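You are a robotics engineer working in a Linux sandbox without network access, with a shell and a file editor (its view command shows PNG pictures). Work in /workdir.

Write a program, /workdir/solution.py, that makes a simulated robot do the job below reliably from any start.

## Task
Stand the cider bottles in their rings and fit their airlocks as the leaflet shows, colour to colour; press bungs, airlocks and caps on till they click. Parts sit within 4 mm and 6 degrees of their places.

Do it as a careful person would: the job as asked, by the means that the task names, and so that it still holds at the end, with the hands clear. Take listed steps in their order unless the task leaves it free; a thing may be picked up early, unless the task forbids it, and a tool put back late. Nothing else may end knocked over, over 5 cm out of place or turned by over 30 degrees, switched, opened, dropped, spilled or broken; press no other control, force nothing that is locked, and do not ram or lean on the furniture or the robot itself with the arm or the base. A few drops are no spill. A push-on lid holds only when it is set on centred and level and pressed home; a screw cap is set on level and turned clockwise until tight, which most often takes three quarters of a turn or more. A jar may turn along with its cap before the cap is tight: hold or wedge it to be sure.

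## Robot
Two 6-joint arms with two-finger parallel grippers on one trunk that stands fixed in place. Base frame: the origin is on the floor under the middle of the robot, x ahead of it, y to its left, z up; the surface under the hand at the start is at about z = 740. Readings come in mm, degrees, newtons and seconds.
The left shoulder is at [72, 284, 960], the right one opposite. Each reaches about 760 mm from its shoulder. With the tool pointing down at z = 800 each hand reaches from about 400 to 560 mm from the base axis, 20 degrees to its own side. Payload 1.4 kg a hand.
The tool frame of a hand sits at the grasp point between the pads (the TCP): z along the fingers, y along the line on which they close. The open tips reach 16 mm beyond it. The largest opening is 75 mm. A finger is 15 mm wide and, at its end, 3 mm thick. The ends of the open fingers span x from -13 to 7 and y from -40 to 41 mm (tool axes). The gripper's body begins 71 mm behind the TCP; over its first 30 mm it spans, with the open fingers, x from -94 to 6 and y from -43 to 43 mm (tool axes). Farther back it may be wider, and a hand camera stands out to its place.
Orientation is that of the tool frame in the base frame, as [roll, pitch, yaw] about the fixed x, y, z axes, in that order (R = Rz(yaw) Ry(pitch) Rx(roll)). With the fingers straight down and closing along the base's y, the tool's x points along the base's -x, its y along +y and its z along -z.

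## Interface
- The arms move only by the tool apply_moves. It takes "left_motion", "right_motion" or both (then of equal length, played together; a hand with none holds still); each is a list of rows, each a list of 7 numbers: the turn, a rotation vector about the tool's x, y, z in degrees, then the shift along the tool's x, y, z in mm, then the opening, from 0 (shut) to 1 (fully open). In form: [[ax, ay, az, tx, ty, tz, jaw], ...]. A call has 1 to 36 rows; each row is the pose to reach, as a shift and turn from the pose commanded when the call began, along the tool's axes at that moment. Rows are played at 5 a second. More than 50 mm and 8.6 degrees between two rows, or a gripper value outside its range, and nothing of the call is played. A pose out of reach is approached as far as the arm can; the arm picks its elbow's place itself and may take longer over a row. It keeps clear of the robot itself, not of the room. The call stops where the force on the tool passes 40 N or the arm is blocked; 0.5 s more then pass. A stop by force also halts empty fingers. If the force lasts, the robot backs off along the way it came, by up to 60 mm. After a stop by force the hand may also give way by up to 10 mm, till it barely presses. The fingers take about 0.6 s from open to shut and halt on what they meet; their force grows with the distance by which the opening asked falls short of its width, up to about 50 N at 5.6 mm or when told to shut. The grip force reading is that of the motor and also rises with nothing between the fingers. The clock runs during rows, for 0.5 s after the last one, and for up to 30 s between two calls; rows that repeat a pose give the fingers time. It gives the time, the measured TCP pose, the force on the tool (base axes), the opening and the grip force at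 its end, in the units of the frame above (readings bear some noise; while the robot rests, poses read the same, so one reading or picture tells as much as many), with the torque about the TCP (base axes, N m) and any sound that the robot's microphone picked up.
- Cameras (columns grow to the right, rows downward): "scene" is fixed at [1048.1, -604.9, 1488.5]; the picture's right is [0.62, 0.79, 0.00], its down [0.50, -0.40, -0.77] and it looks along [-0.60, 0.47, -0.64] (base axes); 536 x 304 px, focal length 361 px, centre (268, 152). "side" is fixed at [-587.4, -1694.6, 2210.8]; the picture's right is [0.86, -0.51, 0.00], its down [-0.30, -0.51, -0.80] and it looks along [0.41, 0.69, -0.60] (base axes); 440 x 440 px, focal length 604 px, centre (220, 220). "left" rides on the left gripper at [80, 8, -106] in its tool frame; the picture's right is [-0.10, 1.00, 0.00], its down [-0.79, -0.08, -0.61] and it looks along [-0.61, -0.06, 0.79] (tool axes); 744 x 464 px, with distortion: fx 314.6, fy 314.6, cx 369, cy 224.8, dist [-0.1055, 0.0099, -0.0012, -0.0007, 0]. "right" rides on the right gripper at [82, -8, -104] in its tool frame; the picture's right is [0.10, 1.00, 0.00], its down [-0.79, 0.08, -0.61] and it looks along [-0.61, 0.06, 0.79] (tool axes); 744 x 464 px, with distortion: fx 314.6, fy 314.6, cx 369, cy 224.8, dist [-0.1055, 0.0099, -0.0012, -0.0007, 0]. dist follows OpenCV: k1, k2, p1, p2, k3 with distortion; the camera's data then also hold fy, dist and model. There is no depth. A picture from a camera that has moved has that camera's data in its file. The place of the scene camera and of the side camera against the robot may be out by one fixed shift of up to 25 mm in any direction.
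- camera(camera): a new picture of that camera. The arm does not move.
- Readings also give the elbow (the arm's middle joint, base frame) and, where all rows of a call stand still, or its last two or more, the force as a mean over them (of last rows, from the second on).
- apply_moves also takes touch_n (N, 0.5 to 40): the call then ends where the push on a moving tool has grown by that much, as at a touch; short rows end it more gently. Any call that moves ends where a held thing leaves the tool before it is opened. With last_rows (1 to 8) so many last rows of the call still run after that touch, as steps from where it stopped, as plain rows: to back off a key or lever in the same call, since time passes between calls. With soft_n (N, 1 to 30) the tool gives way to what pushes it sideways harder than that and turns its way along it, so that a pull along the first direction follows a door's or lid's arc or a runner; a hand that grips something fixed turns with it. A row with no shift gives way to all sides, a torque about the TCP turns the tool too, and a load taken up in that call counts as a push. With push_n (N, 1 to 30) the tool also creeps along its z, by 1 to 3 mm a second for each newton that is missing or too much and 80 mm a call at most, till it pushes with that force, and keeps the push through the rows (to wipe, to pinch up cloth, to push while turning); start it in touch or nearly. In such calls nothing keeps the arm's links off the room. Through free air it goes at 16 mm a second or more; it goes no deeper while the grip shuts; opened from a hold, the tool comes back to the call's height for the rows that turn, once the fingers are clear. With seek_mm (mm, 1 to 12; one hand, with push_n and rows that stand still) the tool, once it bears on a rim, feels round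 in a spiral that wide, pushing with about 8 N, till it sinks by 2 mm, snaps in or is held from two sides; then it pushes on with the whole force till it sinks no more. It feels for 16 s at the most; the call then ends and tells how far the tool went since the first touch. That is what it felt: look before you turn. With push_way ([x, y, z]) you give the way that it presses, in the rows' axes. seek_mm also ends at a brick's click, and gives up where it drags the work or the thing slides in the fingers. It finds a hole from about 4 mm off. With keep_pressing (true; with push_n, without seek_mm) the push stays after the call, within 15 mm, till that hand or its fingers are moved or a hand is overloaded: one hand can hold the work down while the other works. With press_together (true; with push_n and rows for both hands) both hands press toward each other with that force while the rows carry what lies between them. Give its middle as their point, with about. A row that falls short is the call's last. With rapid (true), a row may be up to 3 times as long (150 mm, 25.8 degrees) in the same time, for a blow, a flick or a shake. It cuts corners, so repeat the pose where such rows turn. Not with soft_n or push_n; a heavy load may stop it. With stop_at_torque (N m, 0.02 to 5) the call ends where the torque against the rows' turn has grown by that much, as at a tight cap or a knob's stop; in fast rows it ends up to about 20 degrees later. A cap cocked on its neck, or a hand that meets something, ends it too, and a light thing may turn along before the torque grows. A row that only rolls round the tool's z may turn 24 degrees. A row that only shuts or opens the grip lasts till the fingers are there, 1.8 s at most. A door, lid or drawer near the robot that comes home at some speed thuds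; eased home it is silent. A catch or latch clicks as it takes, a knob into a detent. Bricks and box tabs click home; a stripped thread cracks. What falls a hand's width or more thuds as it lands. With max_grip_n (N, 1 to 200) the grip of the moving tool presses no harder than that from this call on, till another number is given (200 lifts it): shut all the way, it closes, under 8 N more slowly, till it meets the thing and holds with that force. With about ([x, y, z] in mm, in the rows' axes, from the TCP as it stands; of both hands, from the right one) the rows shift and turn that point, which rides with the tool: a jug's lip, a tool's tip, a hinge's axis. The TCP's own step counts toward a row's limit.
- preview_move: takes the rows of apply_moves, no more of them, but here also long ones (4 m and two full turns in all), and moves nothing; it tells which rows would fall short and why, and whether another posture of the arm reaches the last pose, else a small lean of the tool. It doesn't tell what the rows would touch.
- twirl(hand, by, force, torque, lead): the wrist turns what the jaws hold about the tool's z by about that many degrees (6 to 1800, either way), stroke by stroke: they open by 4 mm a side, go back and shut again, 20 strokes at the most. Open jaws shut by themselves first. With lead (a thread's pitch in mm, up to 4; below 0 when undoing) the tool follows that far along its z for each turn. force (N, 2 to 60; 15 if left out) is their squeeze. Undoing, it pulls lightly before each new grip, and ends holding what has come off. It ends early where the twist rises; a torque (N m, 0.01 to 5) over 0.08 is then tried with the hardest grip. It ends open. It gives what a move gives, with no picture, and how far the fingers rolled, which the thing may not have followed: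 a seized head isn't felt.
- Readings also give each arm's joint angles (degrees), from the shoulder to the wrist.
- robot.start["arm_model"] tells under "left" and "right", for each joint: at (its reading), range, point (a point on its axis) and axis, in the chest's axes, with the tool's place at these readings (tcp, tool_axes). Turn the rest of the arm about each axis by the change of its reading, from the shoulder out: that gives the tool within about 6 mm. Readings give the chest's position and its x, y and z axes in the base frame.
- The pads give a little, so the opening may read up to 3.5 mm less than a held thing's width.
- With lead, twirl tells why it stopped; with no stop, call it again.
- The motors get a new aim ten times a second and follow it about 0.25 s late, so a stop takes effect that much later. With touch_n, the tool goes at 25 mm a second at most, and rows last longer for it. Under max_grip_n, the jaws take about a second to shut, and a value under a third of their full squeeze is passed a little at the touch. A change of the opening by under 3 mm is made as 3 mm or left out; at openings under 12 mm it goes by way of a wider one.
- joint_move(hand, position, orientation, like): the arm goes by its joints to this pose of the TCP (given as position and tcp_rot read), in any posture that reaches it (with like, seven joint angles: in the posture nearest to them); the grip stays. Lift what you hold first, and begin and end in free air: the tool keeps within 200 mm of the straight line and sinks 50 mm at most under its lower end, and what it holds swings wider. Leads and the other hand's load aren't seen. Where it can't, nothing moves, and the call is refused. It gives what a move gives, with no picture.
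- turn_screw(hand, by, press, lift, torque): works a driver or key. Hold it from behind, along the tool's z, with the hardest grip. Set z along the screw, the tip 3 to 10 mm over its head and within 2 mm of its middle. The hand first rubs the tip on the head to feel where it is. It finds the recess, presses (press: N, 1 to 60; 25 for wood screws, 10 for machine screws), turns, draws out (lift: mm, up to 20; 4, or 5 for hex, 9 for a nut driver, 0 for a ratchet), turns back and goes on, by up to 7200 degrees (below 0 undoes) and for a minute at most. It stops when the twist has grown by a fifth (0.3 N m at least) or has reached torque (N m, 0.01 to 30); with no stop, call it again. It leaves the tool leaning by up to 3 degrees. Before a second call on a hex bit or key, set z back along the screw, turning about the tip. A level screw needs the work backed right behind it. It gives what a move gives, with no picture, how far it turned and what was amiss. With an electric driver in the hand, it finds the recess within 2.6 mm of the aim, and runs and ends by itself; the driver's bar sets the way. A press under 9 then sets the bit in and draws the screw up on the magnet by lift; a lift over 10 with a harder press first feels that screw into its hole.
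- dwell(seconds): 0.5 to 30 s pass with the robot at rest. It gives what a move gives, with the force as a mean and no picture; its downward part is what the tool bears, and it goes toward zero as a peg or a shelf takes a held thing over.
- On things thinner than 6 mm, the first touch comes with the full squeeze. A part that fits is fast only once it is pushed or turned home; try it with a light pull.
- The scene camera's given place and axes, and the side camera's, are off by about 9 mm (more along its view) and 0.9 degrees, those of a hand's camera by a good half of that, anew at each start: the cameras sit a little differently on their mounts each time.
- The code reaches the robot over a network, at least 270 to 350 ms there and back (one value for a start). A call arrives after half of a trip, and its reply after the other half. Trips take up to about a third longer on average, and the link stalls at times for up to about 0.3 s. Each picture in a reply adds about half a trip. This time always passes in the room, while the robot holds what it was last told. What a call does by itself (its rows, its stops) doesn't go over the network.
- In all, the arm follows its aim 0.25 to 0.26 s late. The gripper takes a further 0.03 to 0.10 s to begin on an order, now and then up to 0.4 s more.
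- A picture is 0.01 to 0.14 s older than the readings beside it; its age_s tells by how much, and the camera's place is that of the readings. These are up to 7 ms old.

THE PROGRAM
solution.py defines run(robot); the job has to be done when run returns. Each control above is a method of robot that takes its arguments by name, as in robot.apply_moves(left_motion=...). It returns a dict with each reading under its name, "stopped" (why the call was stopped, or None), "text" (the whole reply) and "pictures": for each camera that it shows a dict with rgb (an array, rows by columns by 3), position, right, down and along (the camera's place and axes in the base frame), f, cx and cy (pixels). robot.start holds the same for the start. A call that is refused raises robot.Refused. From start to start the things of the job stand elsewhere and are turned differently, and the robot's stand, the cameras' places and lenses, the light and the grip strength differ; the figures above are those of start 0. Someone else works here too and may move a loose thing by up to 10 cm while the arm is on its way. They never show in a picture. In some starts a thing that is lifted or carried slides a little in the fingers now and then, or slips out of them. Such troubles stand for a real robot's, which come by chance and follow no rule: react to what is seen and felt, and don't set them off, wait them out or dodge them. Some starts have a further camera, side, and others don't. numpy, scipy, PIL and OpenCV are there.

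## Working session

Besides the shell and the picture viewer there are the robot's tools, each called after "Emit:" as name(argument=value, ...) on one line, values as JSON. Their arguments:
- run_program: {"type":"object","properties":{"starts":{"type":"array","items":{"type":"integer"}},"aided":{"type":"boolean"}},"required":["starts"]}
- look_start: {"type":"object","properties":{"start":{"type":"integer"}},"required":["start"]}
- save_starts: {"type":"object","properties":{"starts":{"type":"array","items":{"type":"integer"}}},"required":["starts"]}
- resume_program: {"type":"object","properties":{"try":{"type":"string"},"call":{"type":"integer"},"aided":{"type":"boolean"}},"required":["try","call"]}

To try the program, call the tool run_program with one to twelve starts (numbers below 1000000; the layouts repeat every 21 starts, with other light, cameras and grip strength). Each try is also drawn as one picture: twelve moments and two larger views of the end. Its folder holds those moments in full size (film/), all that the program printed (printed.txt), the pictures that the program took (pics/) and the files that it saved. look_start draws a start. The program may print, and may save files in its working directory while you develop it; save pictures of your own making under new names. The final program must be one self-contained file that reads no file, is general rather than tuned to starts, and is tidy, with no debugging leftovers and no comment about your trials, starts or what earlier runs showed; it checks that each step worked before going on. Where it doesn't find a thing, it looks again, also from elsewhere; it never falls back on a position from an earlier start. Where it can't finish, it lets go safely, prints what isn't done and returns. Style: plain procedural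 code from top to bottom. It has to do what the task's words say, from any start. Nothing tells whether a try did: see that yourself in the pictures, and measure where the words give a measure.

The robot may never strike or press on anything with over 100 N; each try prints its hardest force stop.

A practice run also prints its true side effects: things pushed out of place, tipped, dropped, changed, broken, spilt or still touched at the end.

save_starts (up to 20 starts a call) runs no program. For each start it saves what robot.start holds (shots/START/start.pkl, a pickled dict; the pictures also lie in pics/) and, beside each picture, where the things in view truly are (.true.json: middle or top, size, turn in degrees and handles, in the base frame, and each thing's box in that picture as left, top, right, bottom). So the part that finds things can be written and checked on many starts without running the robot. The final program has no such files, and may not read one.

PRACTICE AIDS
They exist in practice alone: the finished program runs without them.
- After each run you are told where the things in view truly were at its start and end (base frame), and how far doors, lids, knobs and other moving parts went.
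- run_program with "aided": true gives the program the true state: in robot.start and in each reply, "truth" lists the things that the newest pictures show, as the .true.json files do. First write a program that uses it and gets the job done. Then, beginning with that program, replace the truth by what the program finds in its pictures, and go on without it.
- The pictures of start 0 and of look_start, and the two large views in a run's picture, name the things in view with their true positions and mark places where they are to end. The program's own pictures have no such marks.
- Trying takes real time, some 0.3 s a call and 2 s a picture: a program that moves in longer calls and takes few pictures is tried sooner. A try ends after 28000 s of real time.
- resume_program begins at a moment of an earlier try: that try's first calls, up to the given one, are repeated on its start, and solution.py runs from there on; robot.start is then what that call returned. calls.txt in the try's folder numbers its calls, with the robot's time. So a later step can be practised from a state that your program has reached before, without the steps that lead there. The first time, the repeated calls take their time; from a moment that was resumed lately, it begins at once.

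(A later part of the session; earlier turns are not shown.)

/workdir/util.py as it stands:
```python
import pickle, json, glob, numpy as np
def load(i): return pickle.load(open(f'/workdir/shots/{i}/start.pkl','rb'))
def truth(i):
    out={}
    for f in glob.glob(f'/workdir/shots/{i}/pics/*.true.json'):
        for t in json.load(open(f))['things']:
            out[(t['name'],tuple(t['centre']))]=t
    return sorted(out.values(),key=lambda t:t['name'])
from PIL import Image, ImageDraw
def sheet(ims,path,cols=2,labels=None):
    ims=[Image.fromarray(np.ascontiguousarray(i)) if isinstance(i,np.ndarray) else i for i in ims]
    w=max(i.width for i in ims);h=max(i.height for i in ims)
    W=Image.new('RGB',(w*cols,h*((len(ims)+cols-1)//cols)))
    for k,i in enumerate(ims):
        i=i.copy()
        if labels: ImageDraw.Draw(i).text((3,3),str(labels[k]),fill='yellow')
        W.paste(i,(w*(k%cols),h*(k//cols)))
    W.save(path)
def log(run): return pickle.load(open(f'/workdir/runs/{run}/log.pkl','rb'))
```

```bash
cd /workdir; cat exp/base.py; cat exp/cal.py; cat exp/e11.py; cat mk.sh; ls runs
```

```text
import pickle
S={}
def eul(R): return Ro.from_matrix(R).as_euler('xyz',degrees=True).tolist()
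def pose(h): return np.array(S['r'][h+'_position']),Ro.from_euler('xyz',S['r'][h+'_tcp_rot'],degrees=True).as_matrix()
def joints(h): return np.delete(S['r'][h+'_joint angles'],2)
def play(h,poses,jaw,**kw):
    for i in range(0,len(poses),36):
        p0,R0=S.get('cmd'+h) or pose(h)
        rows=[[*np.degrees(Ro.from_matrix(R0.T@R).as_rotvec()),*(R0.T@(p-p0)),jaw] for p,R in poses[i:i+36]]
        S['r']=S['robot'].apply_moves(**{h+'_motion':[[float(v) for v in r] for r in rows]},**kw)
        S['cmd'+h]=poses[i:i+36][-1]
        CALLS.append((h,S['cmd'+h],{k:v for k,v in S['r'].items() if k!='pictures'},S.get('tag')))
        if S['r']['stopped']:
            S['cmd'+h]=None
            return S['r']['stopped']
def qmove(h,q1,jaw=1,step=30):
    q0=ik(h,*(S.get('cmd'+h) or pose(h)))[0]
    n=1
    while True:
        P=[fk(h,q0+(q1-q0)*k/n) for k in range(n+1)]
        if all(np.linalg.norm(a[0]-b[0])<step and np.degrees(Ro.from_matrix(a[1].T@b[1]).magnitude())<7 for a,b in zip(P,P[1:])): break
        n+=1
    return play(h,P[1:]+P[-1:],jaw)
def line(h,p,R,jaw=1,step=20,**kw):
    p0,R0=S.get('cmd'+h) or pose(h)
    v=Ro.from_matrix(R0.T@R).as_rotvec()
    n=int(max(np.linalg.norm(p-p0)/step,np.degrees(np.linalg.norm(v))/6))+1
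    return play(h,[(p0+(p-p0)*k/n,R0@Ro.from_rotvec(v*k/n).as_matrix()) for k in range(1,n+1)],jaw,**kw)
def ok(h,p,R,m=2):
    q,sl=ik(h,np.array(p,float),R)
    return sl>2 and (q>LIM[:,0]+m).all() and (q<LIM[:,1]-m).all()
LOG=[];CALLS=[]
def snap(h,tag=''):
    c=S['robot'].camera(camera=h)
    LOG.append(dict(hand=h,tag=tag,r={k:v for k,v in S['r'].items() if k!='pictures'},pic=c['pictures'][h],truth=c.get('truth'),cmd=S.get('cmd'+h)))
    return c
def dump(): pickle.dump(LOG,open('log.pkl','wb')); pickle.dump(CALLS,open('calls.pkl','wb'))
def begin(robot):
    S.clear(); LOG.clear(); S['robot']=robot; S['r']=robot.start
def brief(h):
    r=S['r']; return f"t{r['t']} {r[h+'_position']} {r[h+'_tcp_rot']} F{r[h+'_contact_force']} w{r[h+'_gripper_width']} ff{r[h+'_finger_force']} {r['stopped']}"
X={'left':np.r_[1.23,1.1,0.12,2.4,1.48,0.32,5.45,1.05,2.14,0.21,-0.25,-0.02,0.01,-0.1,0.29,0.41,0.01,np.zeros(5)],
   'right':np.r_[0.64,-0.82,-0.13,-0.69,1.49,0.03,1.06,4.95,-3.25,0.22,-0.25,-0.28,0.06,0.12,-0.02,0.05,0.15,np.zeros(5)]}
def axes(h,q):
    s=SIDE[h]; p,R,ch=fk(h,q,True); y=rz(-s*q[0])@[0,1,0]
    R5=rz(-s*q[0])@ry(q[1]+q[2]+q[3])
    return [np.array([0,0,1.]),y,y,y,R5[:,0],R[:,2]],ch+[ch[-1]],p,R
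def grav(h,q):
    A,ch,p,R=axes(h,q)
    ms=[(1.4,(ch[1]+ch[2])/2,1),(1.0,(ch[2]+ch[3])/2,2),(.45,ch[3],2),(.4,ch[4],3),(.9,ch[4]+R@[8,0,75],5)]
    return np.array([sum(np.cross(c-ch[j],[0,0,-9.81*m/1000])@A[j] for m,c,k in ms if k>=j) for j in range(6)])
def true_of(h,p,R):
    q=ik(h,p,R)[0]; A,ch,_,_=axes(h,q); x=X[h]; dq=np.radians(x[:6]+np.r_[0,x[12:17]]*grav(h,q))
    for j in range(5,-1,-1):
        Rj=Ro.from_rotvec(A[j]*dq[j]).as_matrix(); p=ch[j]+Rj@(p-ch[j]); R=Rj@R
    return p,R
def read_of(h,p,R):
    p=np.array(p,float); a,B=p.copy(),R.copy()
    for _ in range(5):
        t,T=true_of(h,a,B); a=a+p-t; B=R@T.T@B
    if not ok(h,a,B,0.5): print('UNREACHABLE',p,ik(h,a,B))
    return a,B
def go(h,p,R,jaw=1,far=False,fix=1,**kw):
    a,B=read_of(h,p,R)
    st=qmove(h,ik(h,a,B)[0],jaw) if far else line(h,a,B,jaw,**kw)
    for _ in range(fix):
        if st: break
        m,M=pose(h); c,C=S['cmd'+h]; st=play(h,[(c+a-m,B@M.T@C)]*2,jaw)
    return st
def th(name,near=None):
    T=[t for t in S['r']['truth'] if t['name']==name]
    if near is not None: T.sort(key=lambda t:np.linalg.norm(np.array(t['centre'])-near))
    return (T[0]['centre'],T[0]['yaw'],T[0]['tilt']) if T else None
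def say(h,tag,*names):
    p,R=true_of(h,*pose(h)); r=S['r']; c=S.get('cmd'+h)
    extra=[k+':'+str(v) for k,v in r.items() if not k.startswith(('left_','right_','chest','truth','pictures','text','stopped','t')) and 'allow' not in k or k.startswith('touch')]
    print(tag,'t',r['t'],'tcp',p.round(1),'lag',(pose(h)[0]-c[0]).round(1) if c else None,'F',r[h+'_contact_force'],'w',r[h+'_gripper_width'],r[h+'_finger_force'],r['stopped'] or '',*[th(n,p) for n in names],*extra)
def grip(h,jaw,**kw): return play(h,[S.get('cmd'+h) or pose(h)]*5,jaw,**kw)
def Z(z): return np.array([0,0,z],float)
COMP=np.array([.15,.15,.16,3.8,3.8,3.8])
def jac(h,q,pt=None):
    A,ch,p,R=axes(h,q); s=SIDE[h]; sg=[-s,1,1,1,-s,-s]
    if pt is None: pt=p
    return np.array([np.r_[np.cross(a*g,pt-c),a*g] for a,c,g in zip(A,ch,sg)]).T
def press2(h,jaw,names,off=(0,0,0),fs=range(3,40,3)):
    c0=S.get('cmd'+h) or pose(h); qc=ik(h,*c0)[0]; p0,R0=pose(h); pt0=p0+R0@off; J=jac(h,joints(h),pt0)
    ff=COMP*(-J[2]/1000); corr=np.zeros(6); S['tag']='press'
    for F in fs:
        st=play(h,[fk(h,qc+ff*(F-1.5)+corr),fk(h,qc+ff*F+corr)],jaw); say(h,'F%d'%F,*names)
        if st or S['r'].get('heard'): break
        m,M=pose(h); e=pt0-(m+M@off); e[2]=0
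        corr+=np.degrees(np.linalg.solve(J,np.r_[e,Ro.from_matrix(R0@M.T).as_rotvec()*.5]))*.7
    play(h,[fk(h,qc+(ff*F+corr)*k) for k in np.linspace(.9,0,8)],jaw); say(h,'unload',*names); S['tag']=None
def run(robot):
    begin(robot)
    def at(h,yaw,R,z,t,b=0,ro=0):
        s=SIDE[h]; a=s*yaw; return ik(h,np.array([60,300*s,z])+rz(a)@[R,0,0],tool(a+s*b,t,s*ro))[0]
    for h in sorted(SIDE,key=lambda h:pose(h)[0][1]*SIDE[h]):
        snap(h); qmove(h,at(h,20,250,1100,20))
    for h in SIDE:
        for v in ((45,260,1040,7),(0,260,1040,7),(-45,280,1040,8),(-40,420,1060,23),(-10,420,1060,23),(22,400,1060,21),(0,380,1040,24,-50,0),(-20,380,1040,24,50,0)):
            qmove(h,at(h,*v)); snap(h)
        qmove(h,at(h,20,250,1100,20)); snap(h)
    dump()
#!/bin/bash
(sed '/^if __name__/,$d' kin.py; cat exp/base.py "$@") > solution.py
003_start0
004_start0
005_start0
005_start21
005_start3
005_start42
006_start21
007_start21
008_start21
009_start21
010_start21
011_start21
012_start21
013_start21
014_start21
016_start116
016_start117
016_start118
016_start119
016_start120
016_start121
016_start122
016_start123
016_start124
016_start125
017_start109
018_start105
018_start106
018_start107
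018_start108
018_start110
018_start111
018_start112
018_start113
018_start114
018_start115
019_start116
019_start117
019_start118
019_start119
019_start120
019_start121
019_start122
019_start123
019_start124
019_start125
```

View /workdir/start0/pics/000_scene.png

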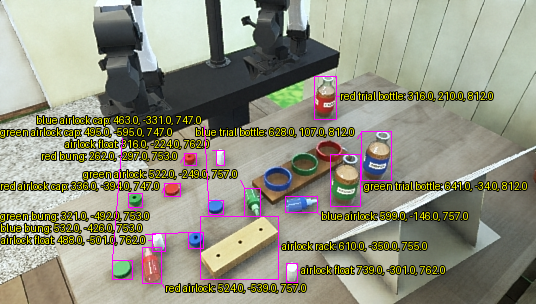

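```bash
cd /workdir; ls view | head -80; ls runs/018_start105; python -c "
from util import *
L=log('018_start105')
sheet([l['pic']['rgb'][::2,::2] for l in L],'view/s105.png',4,[f\"{i} {l['hand']}\" for i,l in enumerate(L)])
print(L[3]['truth'])
print({k:v for k,v in L[3]['pic'].items() if k!='rgb'})
print(L[3]['r'])
"
```

```text
a.png
b.png
s0_left.png
s0_right.png
s0_scene.png
s0_side.png
scenes0.png
scenes1.png
calls.pkl
calls.txt
film
film.png
log.pkl
pics
printed.txt
solution.py
[{'name': 'red trial bottle', 'centre': [316.0, 210.0, 812.0], 'size': [66.0, 66.0, 145.0], 'yaw': -42.0, 'tilt': 0, 'foot_top_z': [740.0, 885.0]}, {'name': 'airlock float', 'centre': [316.0, -224.0, 762.0], 'size': [22.0, 22.0, 44.0], 'yaw': 169.0, 'tilt': 0, 'foot_top_z': [740.0, 784.0]}, {'name': 'green trial bottle', 'centre': [641.0, -34.0, 812.0], 'size': [66.0, 66.0, 145.0], 'yaw': 47.0, 'tilt': 0, 'foot_top_z': [740.0, 885.0]}, {'name': 'airlock float', 'centre': [488.0, -501.0, 762.0], 'size': [22.0, 22.0, 44.0], 'yaw': 174.0, 'tilt': 0, 'foot_top_z': [740.0, 784.0]}, {'name': 'blue trial bottle', 'centre': [628.0, 107.0, 812.0], 'size': [66.0, 66.0, 145.0], 'yaw': 46.0, 'tilt': 0, 'foot_top_z': [740.0, 885.0]}, {'name': 'airlock float', 'centre': [739.0, -301.0, 762.0], 'size': [22.0, 22.0, 44.0], 'yaw': -62.0, 'tilt': 0, 'foot_top_z': [740.0, 784.0]}, {'name': 'red bung', 'centre': [262.0, -297.0, 753.0], 'size': [34.0, 34.0, 26.0], 'yaw': -41.0, 'tilt': 0, 'foot_top_z': [740.0, 766.0]}, {'name': 'red airlock', 'centre': [524.0, -539.0, 757.0], 'size': [34.0, 34.0, 82.0], 'yaw': 75.0, 'tilt': 91, 'foot_top_z': [732.0, 781.0]}, {'name': 'red airlock cap', 'centre': [336.0, -394.0, 747.0], 'size': [40.0, 40.0, 14.0], 'yaw': -163.0, 'tilt': 0, 'foot_top_z': [740.0, 754.0]}, {'name':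 'green bung', 'centre': [321.0, -492.0, 753.0], 'size': [34.0, 34.0, 26.0], 'yaw': -78.0, 'tilt': 0, 'foot_top_z': [740.0, 766.0]}, {'name': 'green airlock', 'centre': [522.0, -249.0, 757.0], 'size': [34.0, 34.0, 82.0], 'yaw': -110.0, 'tilt': 90, 'foot_top_z': [733.0, 780.0]}, {'name': 'green airlock cap', 'centre': [495.0, -595.0, 747.0], 'size': [40.0, 40.0, 14.0], 'yaw': 54.0, 'tilt': 0, 'foot_top_z': [740.0, 754.0]}, {'name': 'blue bung', 'centre': [532.0, -426.0, 753.0], 'size': [34.0, 34.0, 26.0], 'yaw': -126.0, 'tilt': 0, 'foot_top_z': [740.0, 766.0]}, {'name': 'blue airlock', 'centre': [599.0, -146.0, 757.0], 'size': [34.0, 34.0, 82.0], 'yaw': -10.0, 'tilt': 90, 'foot_top_z': [740.0, 774.0]}, {'name': 'blue airlock cap', 'centre': [463.0, -331.0, 747.0], 'size': [40.0, 40.0, 14.0], 'yaw': 29.0, 'tilt': 0, 'foot_top_z': [740.0, 754.0]}]
{'position': array([ 228. ,  306.6, 1137.4]), 'right': array([0.0942, 0.9956, 0.0052]), 'down': array([ 0.7072, -0.0706,  0.7036]), 'along': array([ 0.7008, -0.0625, -0.7106]), 'f': 314.6, 'cx': 369.0, 'cy': 224.8, 'fy': 314.6, 'dist': array([-0.1055,  0.0099, -0.0012, -0.0007,  0.    ]), 'model': 'radial', 'age_s': 0.045}
{'stopped': None, 'text': "t: 12.8\nleft_position: [320.1, 298.7, 1040.3]\nleft_tcp_rot: [-179.7, 7.0, -179.8]\nleft_contact_force: [-0.7, 0.7, -1.1]\nleft_ft_torque: [0.01, 0.0, -0.03]\nleft_gripper_width: 74.9\nleft_finger_force: 0.0\nleft_joint angles: [0.0, 2.1, 0.0, 87.8, 83.1, 89.7, 0.3]\nleft_elbow: [90.1, 300.1, 1224.0]\nright_position: [296.5, -384.2, 1098.9]\nright_tcp_rot: [-179.9, 20.1, 160.2]\nright_contact_force: [0.1, -0.4, -0.2]\nright_ft_torque: [0.02, -0.05, 0.02]\nright_gripper_width: 74.9\nright_finger_force: 0.0\nright_joint angles: [-19.5, -7.2, 0.0, 83.2, 84.0, 90.2, 0.2]\nright_elbow: [48.0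, -296.0, 1221.9]\nleft joints allow a turn about the tool's z of: [120.0, -120.0]\nchest position: [0.0, -0.1, 960.1]\nchest axes: [[1.0, 0.0, 0.0], [0.0, 1.0, 0.0], [0.0, 0.0, 1.0]]", 't': 12.8, 'left_position': [320.1, 298.7, 1040.3], 'left_tcp_rot': [-179.7, 7.0, -179.8], 'left_contact_force': [-0.7, 0.7, -1.1], 'left_ft_torque': [0.01, 0.0, -0.03], 'left_gripper_width': 74.9, 'left_finger_force': 0.0, 'left_joint angles': [0.0, 2.1, 0.0, 87.8, 83.1, 89.7, 0.3], 'left_elbow': [90.1, 300.1, 1224.0], 'right_position': [296.5, -384.2, 1098.9], 'right_tcp_rot': [-179.9, 20.1, 160.2], 'right_contact_force': [0.1, -0.4, -0.2], 'right_ft_torque': [0.02, -0.05, 0.02], 'right_gripper_width': 74.9, 'right_finger_force': 0.0, 'right_joint angles': [-19.5, -7.2, 0.0, 83.2, 84.0, 90.2, 0.2], 'right_elbow': [48.0, -296.0, 1221.9], "left joints allow a turn about the tool's z of": [120.0, -120.0], 'chest position': [0.0, -0.1, 960.1], 'chest axes': [[1.0, 0.0, 0.0], [0.0, 1.0, 0.0], [0.0, 0.0, 1.0]], 'truth': [{'name': 'red trial bottle', 'centre': [316.0, 210.0, 812.0], 'size': [66.0, 66.0, 145.0], 'yaw': -42.0, 'tilt': 0, 'foot_top_z': [740.0, 885.0]}, {'name': 'airlock float', 'centre': [316.0, -224.0, 762.0], 'size': [22.0, 22.0, 44.0], 'yaw': 169.0, 'tilt': 0, 'foot_top_z': [740.0, 784.0]}, {'name': 'green trial bottle', 'centre': [641.0, -34.0, 812.0], 'size': [66.0, 66.0, 145.0], 'yaw': 47.0, 'tilt': 0, 'foot_top_z': [740.0, 885.0]}, {'name': 'airlock float', 'centre': [488.0, -501.0, 762.0], 'size': [22.0, 22.0, 44.0], 'yaw': 174.0, 'tilt': 0, 'foot_top_z': [740.0, 784.0]}, {'name': 'blue trial bottle', 'centre': [628.0, 107.0, 812.0], 'size': [66.0, 66.0, 145.0], 'yaw': 46.0, 'tilt': 0, 'foot_top_z': [740.0, 885.0]}, {'name': 'airlock float', 'centre': [739.0, -301.0, 762.0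], 'size': [22.0, 22.0, 44.0], 'yaw': -62.0, 'tilt': 0, 'foot_top_z': [740.0, 784.0]}, {'name': 'red bung', 'centre': [262.0, -297.0, 753.0], 'size': [34.0, 34.0, 26.0], 'yaw': -41.0, 'tilt': 0, 'foot_top_z': [740.0, 766.0]}, {'name': 'red airlock', 'centre': [524.0, -539.0, 757.0], 'size': [34.0, 34.0, 82.0], 'yaw': 75.0, 'tilt': 91, 'foot_top_z': [732.0, 781.0]}, {'name': 'red airlock cap', 'centre': [336.0, -394.0, 747.0], 'size': [40.0, 40.0, 14.0], 'yaw': -163.0, 'tilt': 0, 'foot_top_z': [740.0, 754.0]}, {'name': 'green bung', 'centre': [321.0, -492.0, 753.0], 'size': [34.0, 34.0, 26.0], 'yaw': -78.0, 'tilt': 0, 'foot_top_z': [740.0, 766.0]}, {'name': 'green airlock', 'centre': [522.0, -249.0, 757.0], 'size': [34.0, 34.0, 82.0], 'yaw': -110.0, 'tilt': 90, 'foot_top_z': [733.0, 780.0]}, {'name': 'green airlock cap', 'centre': [495.0, -595.0, 747.0], 'size': [40.0, 40.0, 14.0], 'yaw': 54.0, 'tilt': 0, 'foot_top_z': [740.0, 754.0]}, {'name': 'blue bung', 'centre': [532.0, -426.0, 753.0], 'size': [34.0, 34.0, 26.0], 'yaw': -126.0, 'tilt': 0, 'foot_top_z': [740.0, 766.0]}, {'name': 'blue airlock', 'centre': [599.0, -146.0, 757.0], 'size': [34.0, 34.0, 82.0], 'yaw': -10.0, 'tilt': 90, 'foot_top_z': [740.0, 774.0]}, {'name': 'blue airlock cap', 'centre': [463.0, -331.0, 747.0], 'size': [40.0, 40.0, 14.0], 'yaw': 29.0, 'tilt': 0, 'foot_top_z': [740.0, 754.0]}]}
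```

View /workdir/view/s105.png

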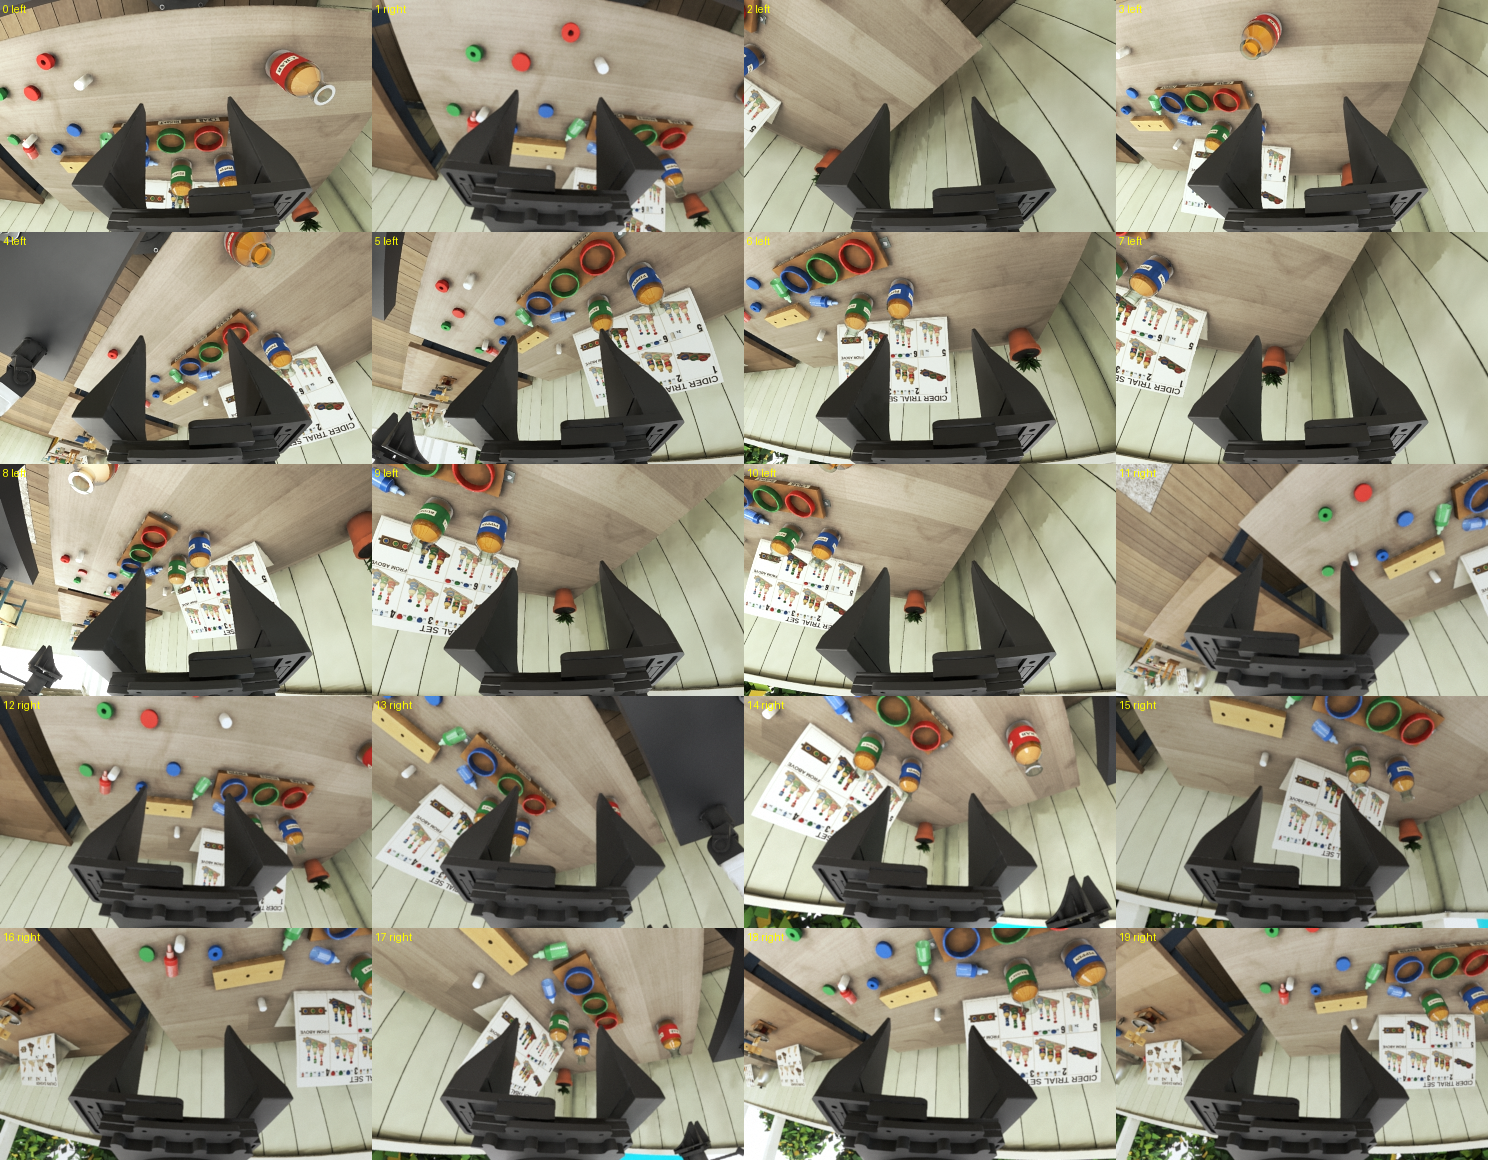

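```bash
cd /workdir; python -c "
from util import *
L=log('018_start105')
sheet([L[i]['pic']['rgb'] for i in (0,5,12,18)],'view/a.png',2)
L=log('010_start21')
print([(i,l['tag']) for i,l in enumerate(L)])
L2=log('013_start21')
print([(i,l['tag']) for i,l in enumerate(L2)])
for r in ('006_start21','007_start21','008_start21'):
    print([(i,l['tag']) for i,l in enumerate(log(r))])
"
```

```text
[(0, 'pre'), (1, 'at'), (2, 'held'), (3, ''), (4, 'pre'), (5, 'at'), (6, 'held'), (7, 'held'), (8, 'over'), (9, 'over'), (10, 'in'), (11, 'pressed'), (12, '')]
[(0, 'pre'), (1, 'at'), (2, 'held'), (3, 'over'), (4, 'in'), (5, 'done'), (6, 'pre'), (7, 'at'), (8, 'held'), (9, 'over'), (10, 'in'), (11, 'done'), (12, 'end')]
[(0, '[532, -426, 753]'), (1, '[532, -426, 753]'), (2, '[463, -331, 747]'), (3, '[488, -501, 762]'), (4, '[522, -249, 757]'), (5, '[522, -249, 757]'), (6, '[522, -249, 757]'), (7, '[524, -539, 757]'), (8, '[599, -146, 757]'), (9, '[480, -140, 770]'), (10, '[480, -140, 770]'), (11, '[641, -34, 850]'), (12, '[316, 210, 850]'), (13, '[628, 107, 830]'), (14, '[628, 107, 870]')]
[(0, ''), (1, ''), (2, ''), (3, ''), (4, ''), (5, ''), (6, ''), (7, '')]
[(0, ''), (1, ''), (2, ''), (3, ''), (4, ''), (5, ''), (6, ''), (7, ''), (8, ''), (9, ''), (10, ''), (11, '')]
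```

View /workdir/view/a.png

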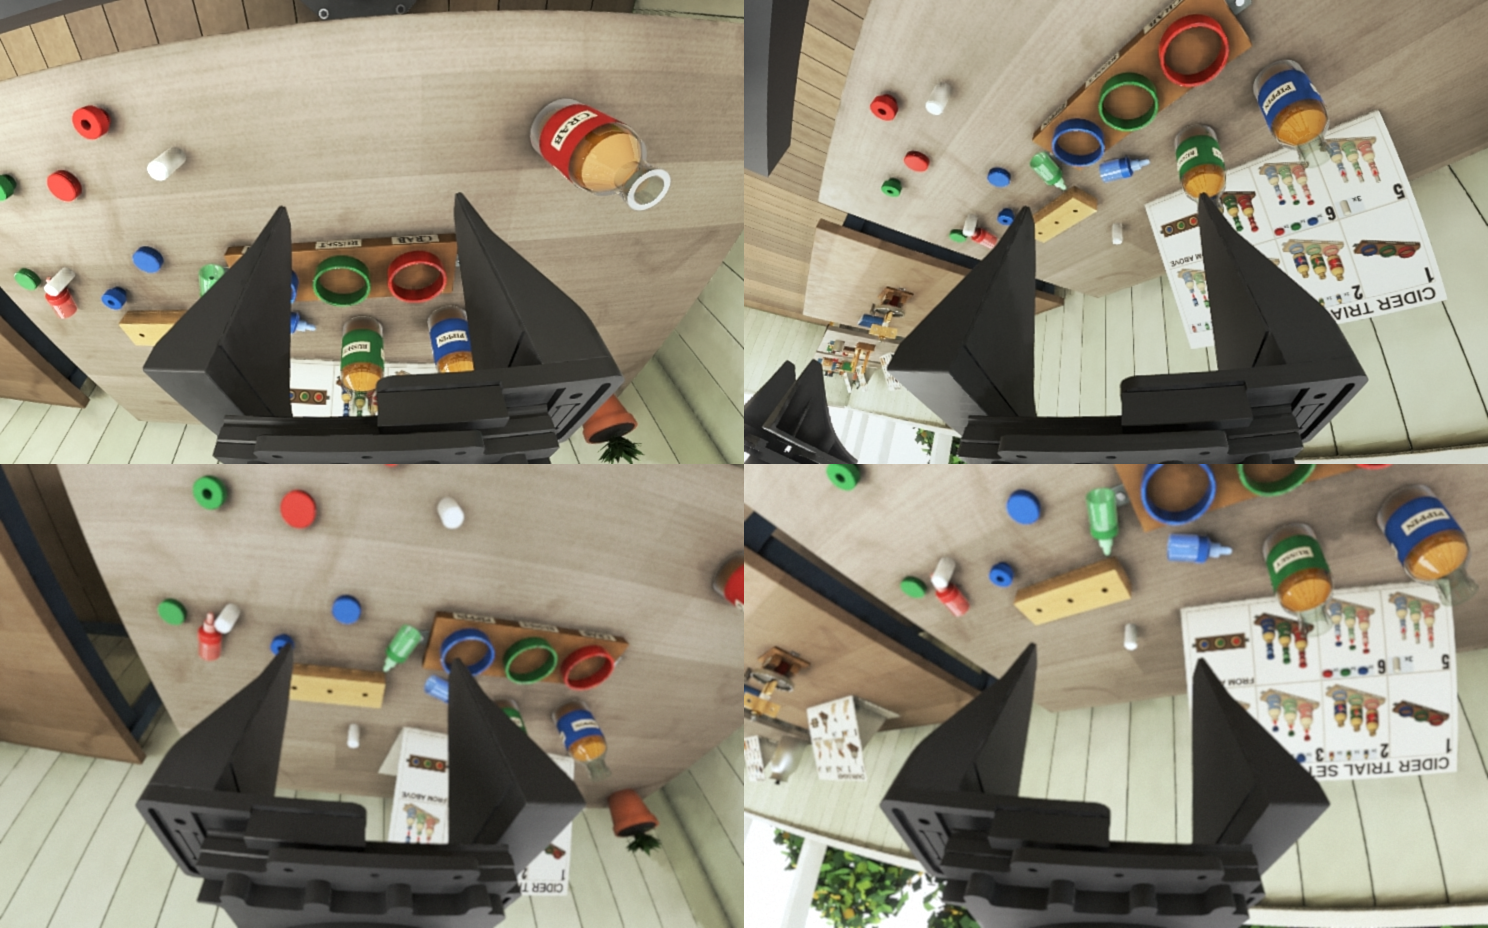

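```bash
cd /workdir; python -c "
from util import *
L=log('010_start21')
sheet([L[i]['pic']['rgb'] for i in (4,6,8,9,10,12)],'view/a.png',2,[L[i]['tag'] for i in (4,6,8,9,10,12)])
L=log('013_start21')
sheet([L[i]['pic']['rgb'] for i in (0,2,3,5,9,11)],'view/b.png',2,[L[i]['tag'] for i in (0,2,3,5,9,11)])
"
```

```text
(no output)
```

View /workdir/view/a.png

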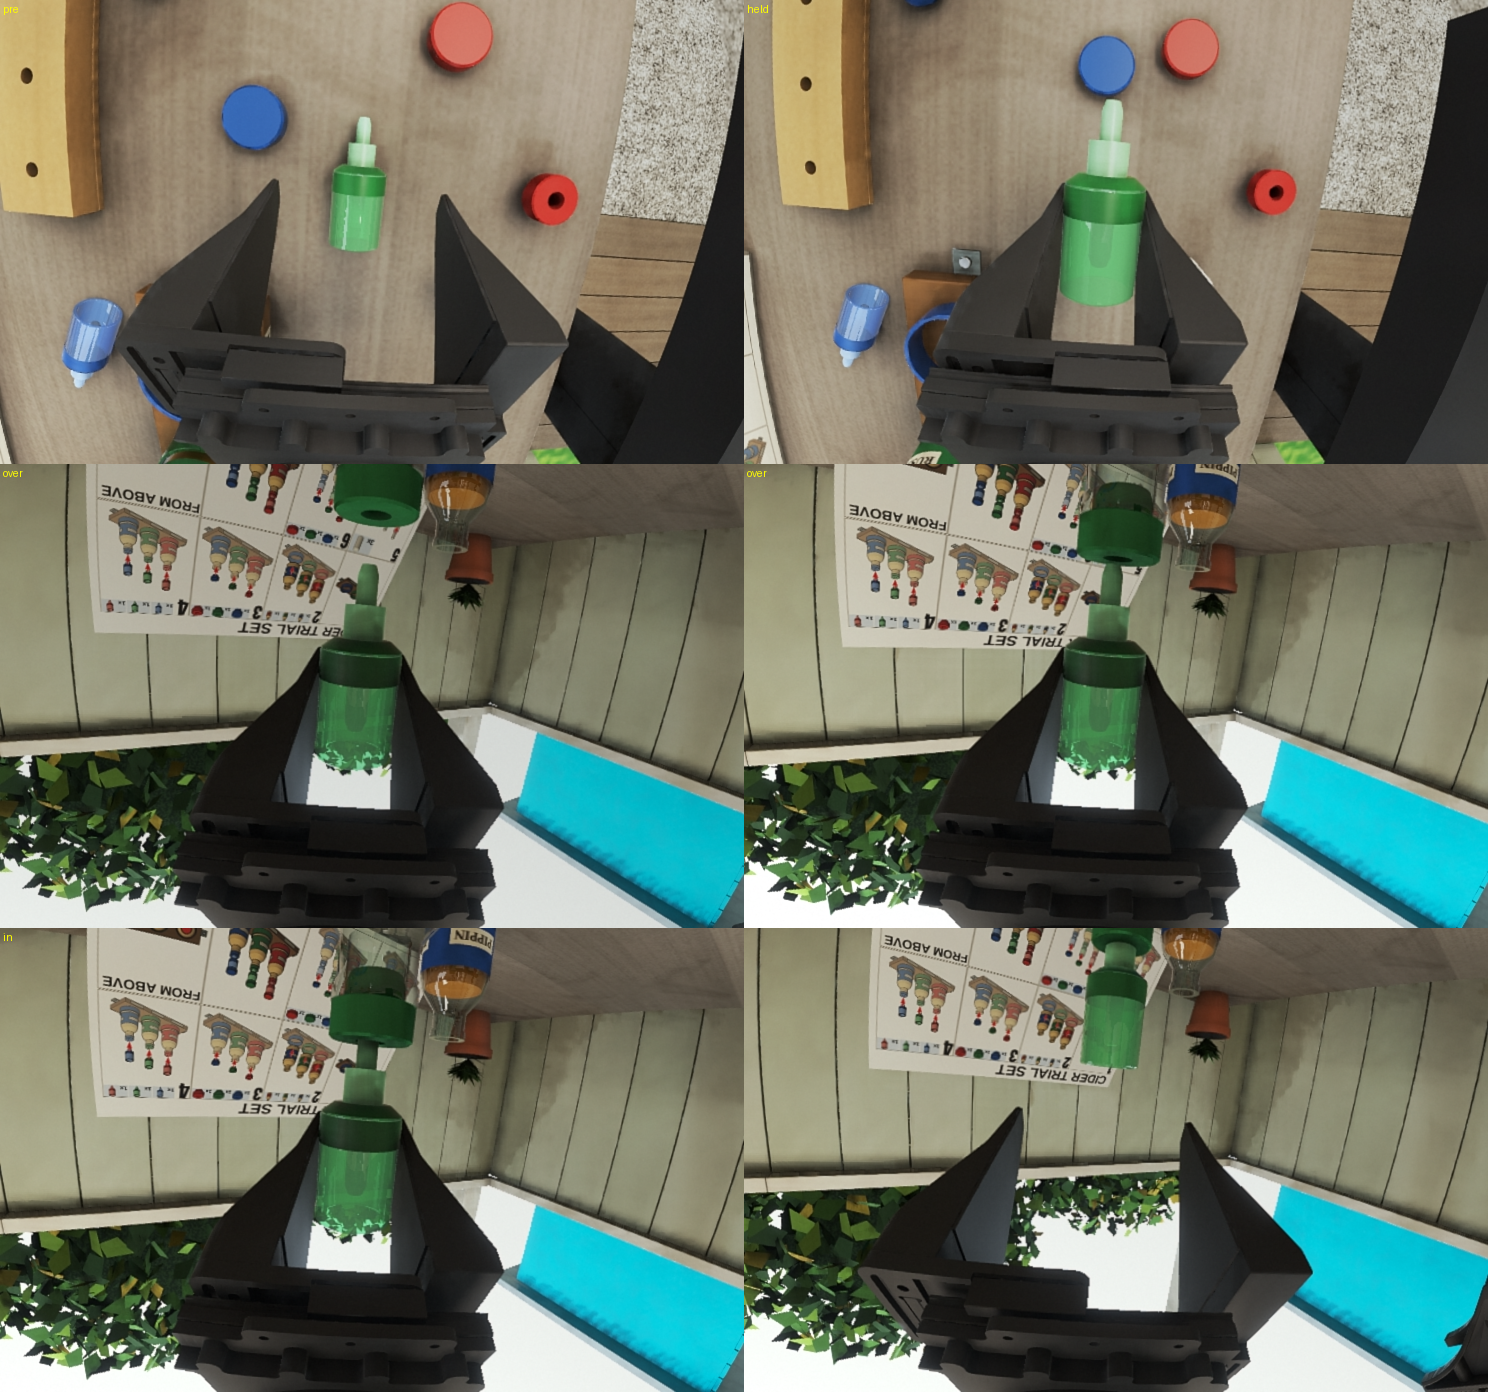

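View /workdir/view/b.png

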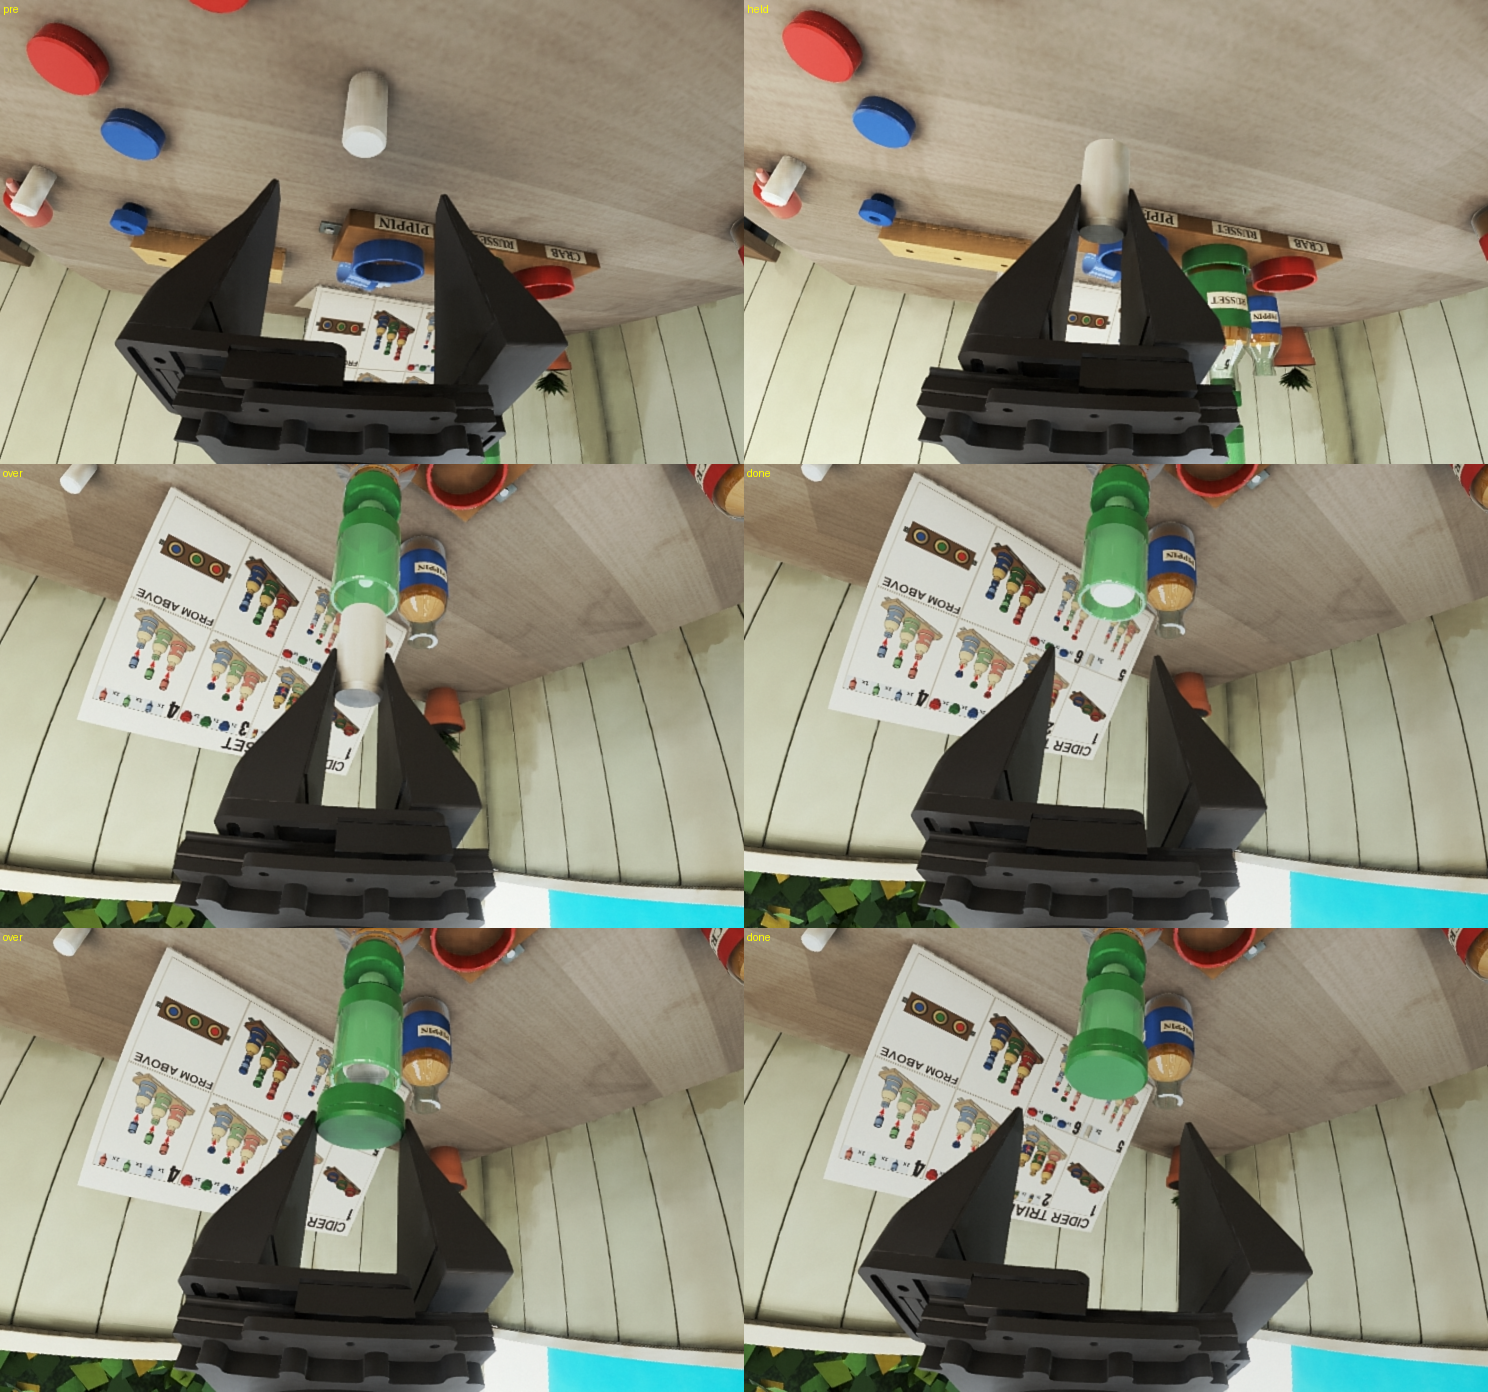

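```bash
cd /workdir; cat >> util.py <<'E'
import os
def survey(i):
    n=105+i
    return log([d for d in (f'017_start{n}',f'018_start{n}',f'019_start{n}') if os.path.isdir('/workdir/runs/'+d)][0])
E
python -c "
from util import *
import cv2
ims=[cv2.resize(survey(i)[12]['pic']['rgb'][:330],None,fx=.66,fy=.66,interpolation=cv2.INTER_AREA) for i in range(21)]
sheet(ims,'view/a.png',3,list(range(21)))
print(sorted({t['foot_top_z'][0] for i in range(40) for t in truth(i) if t['name'].endswith(('cap','bottle'))}))
print({tuple(np.round(load(i)['chest position'])) for i in range(40)})
print({(load(i)['pictures']['left']['f'],load(i)['pictures']['left']['cx']) for i in range(40)})
print({t['name'] for i in range(40) for t in truth(i)})
"
```

```text
[740.0]
{(np.float64(0.0), np.float64(0.0), np.float64(960.0))}
{(314.6, 369.0)}
{'red airlock', 'green bung', 'red airlock cap', 'blue airlock', 'red trial bottle', 'airlock rack', 'blue airlock cap', 'blue bung', 'green trial bottle', 'green airlock', 'airlock float', 'blue trial bottle', 'red bung', 'green airlock cap'}
```

View /workdir/view/a.png

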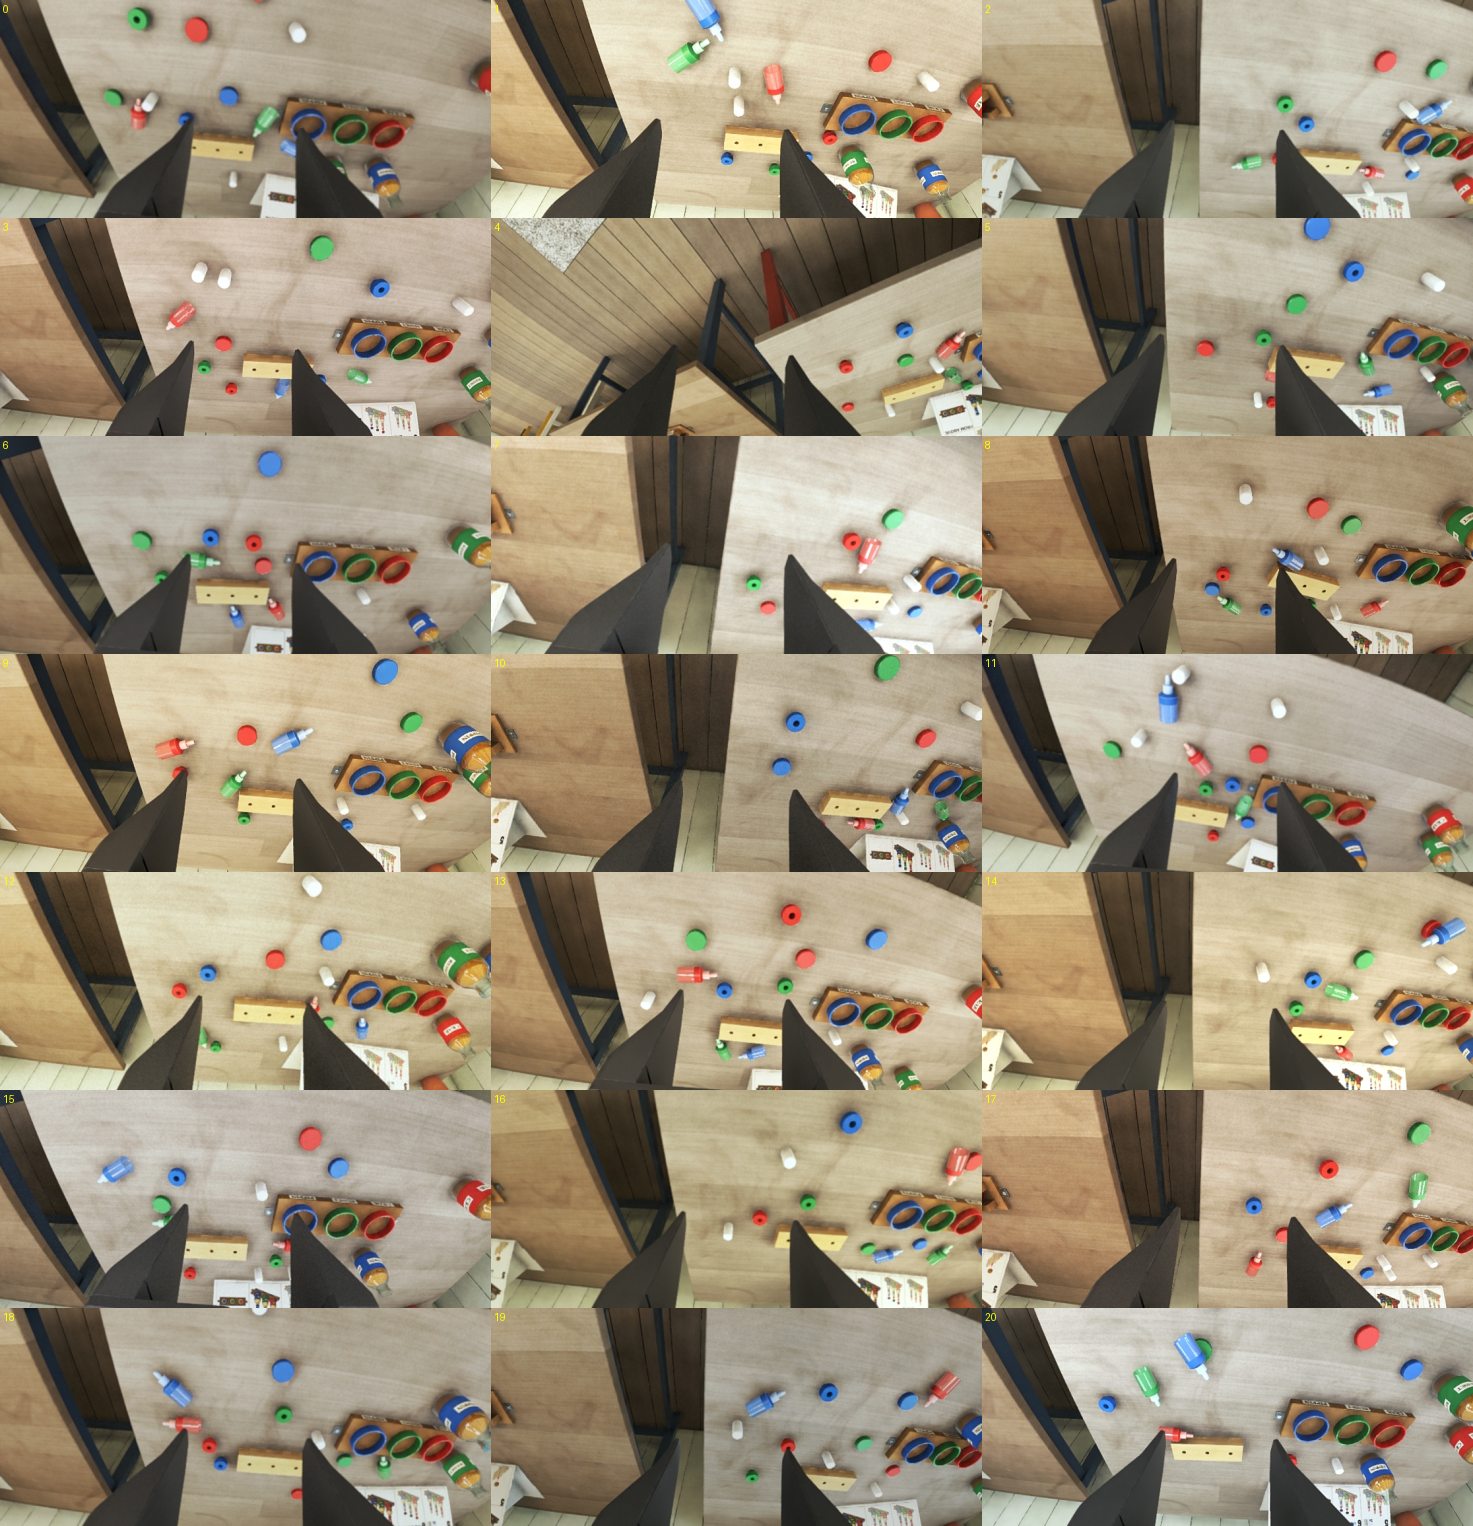

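```bash
cd /workdir; python -c "
from util import *
import cv2
ims=[]
for i,k in ((0,2),(0,11),(1,2),(1,12),(7,2),(7,12)):
    im=survey(i)[k]['pic']['rgb'].astype(float)
    im=(255*(im/255)**.6).astype(np.uint8)
    ims.append(cv2.resize(im[160:340,210:560],None,fx=2.1,fy=2.1,interpolation=cv2.INTER_CUBIC))
L=log('013_start21')
for k in (5,10):
    im=L[k]['pic']['rgb'].astype(float); print(L[k]['r']['right_gripper_width'])
    im=(255*(im/255)**.6).astype(np.uint8)
    ims.append(cv2.resize(im[160:340,210:560],None,fx=2.1,fy=2.1,interpolation=cv2.INTER_CUBIC))
sheet(ims,'view/a.png',2)
"
```

```text
45.3
39.4
```

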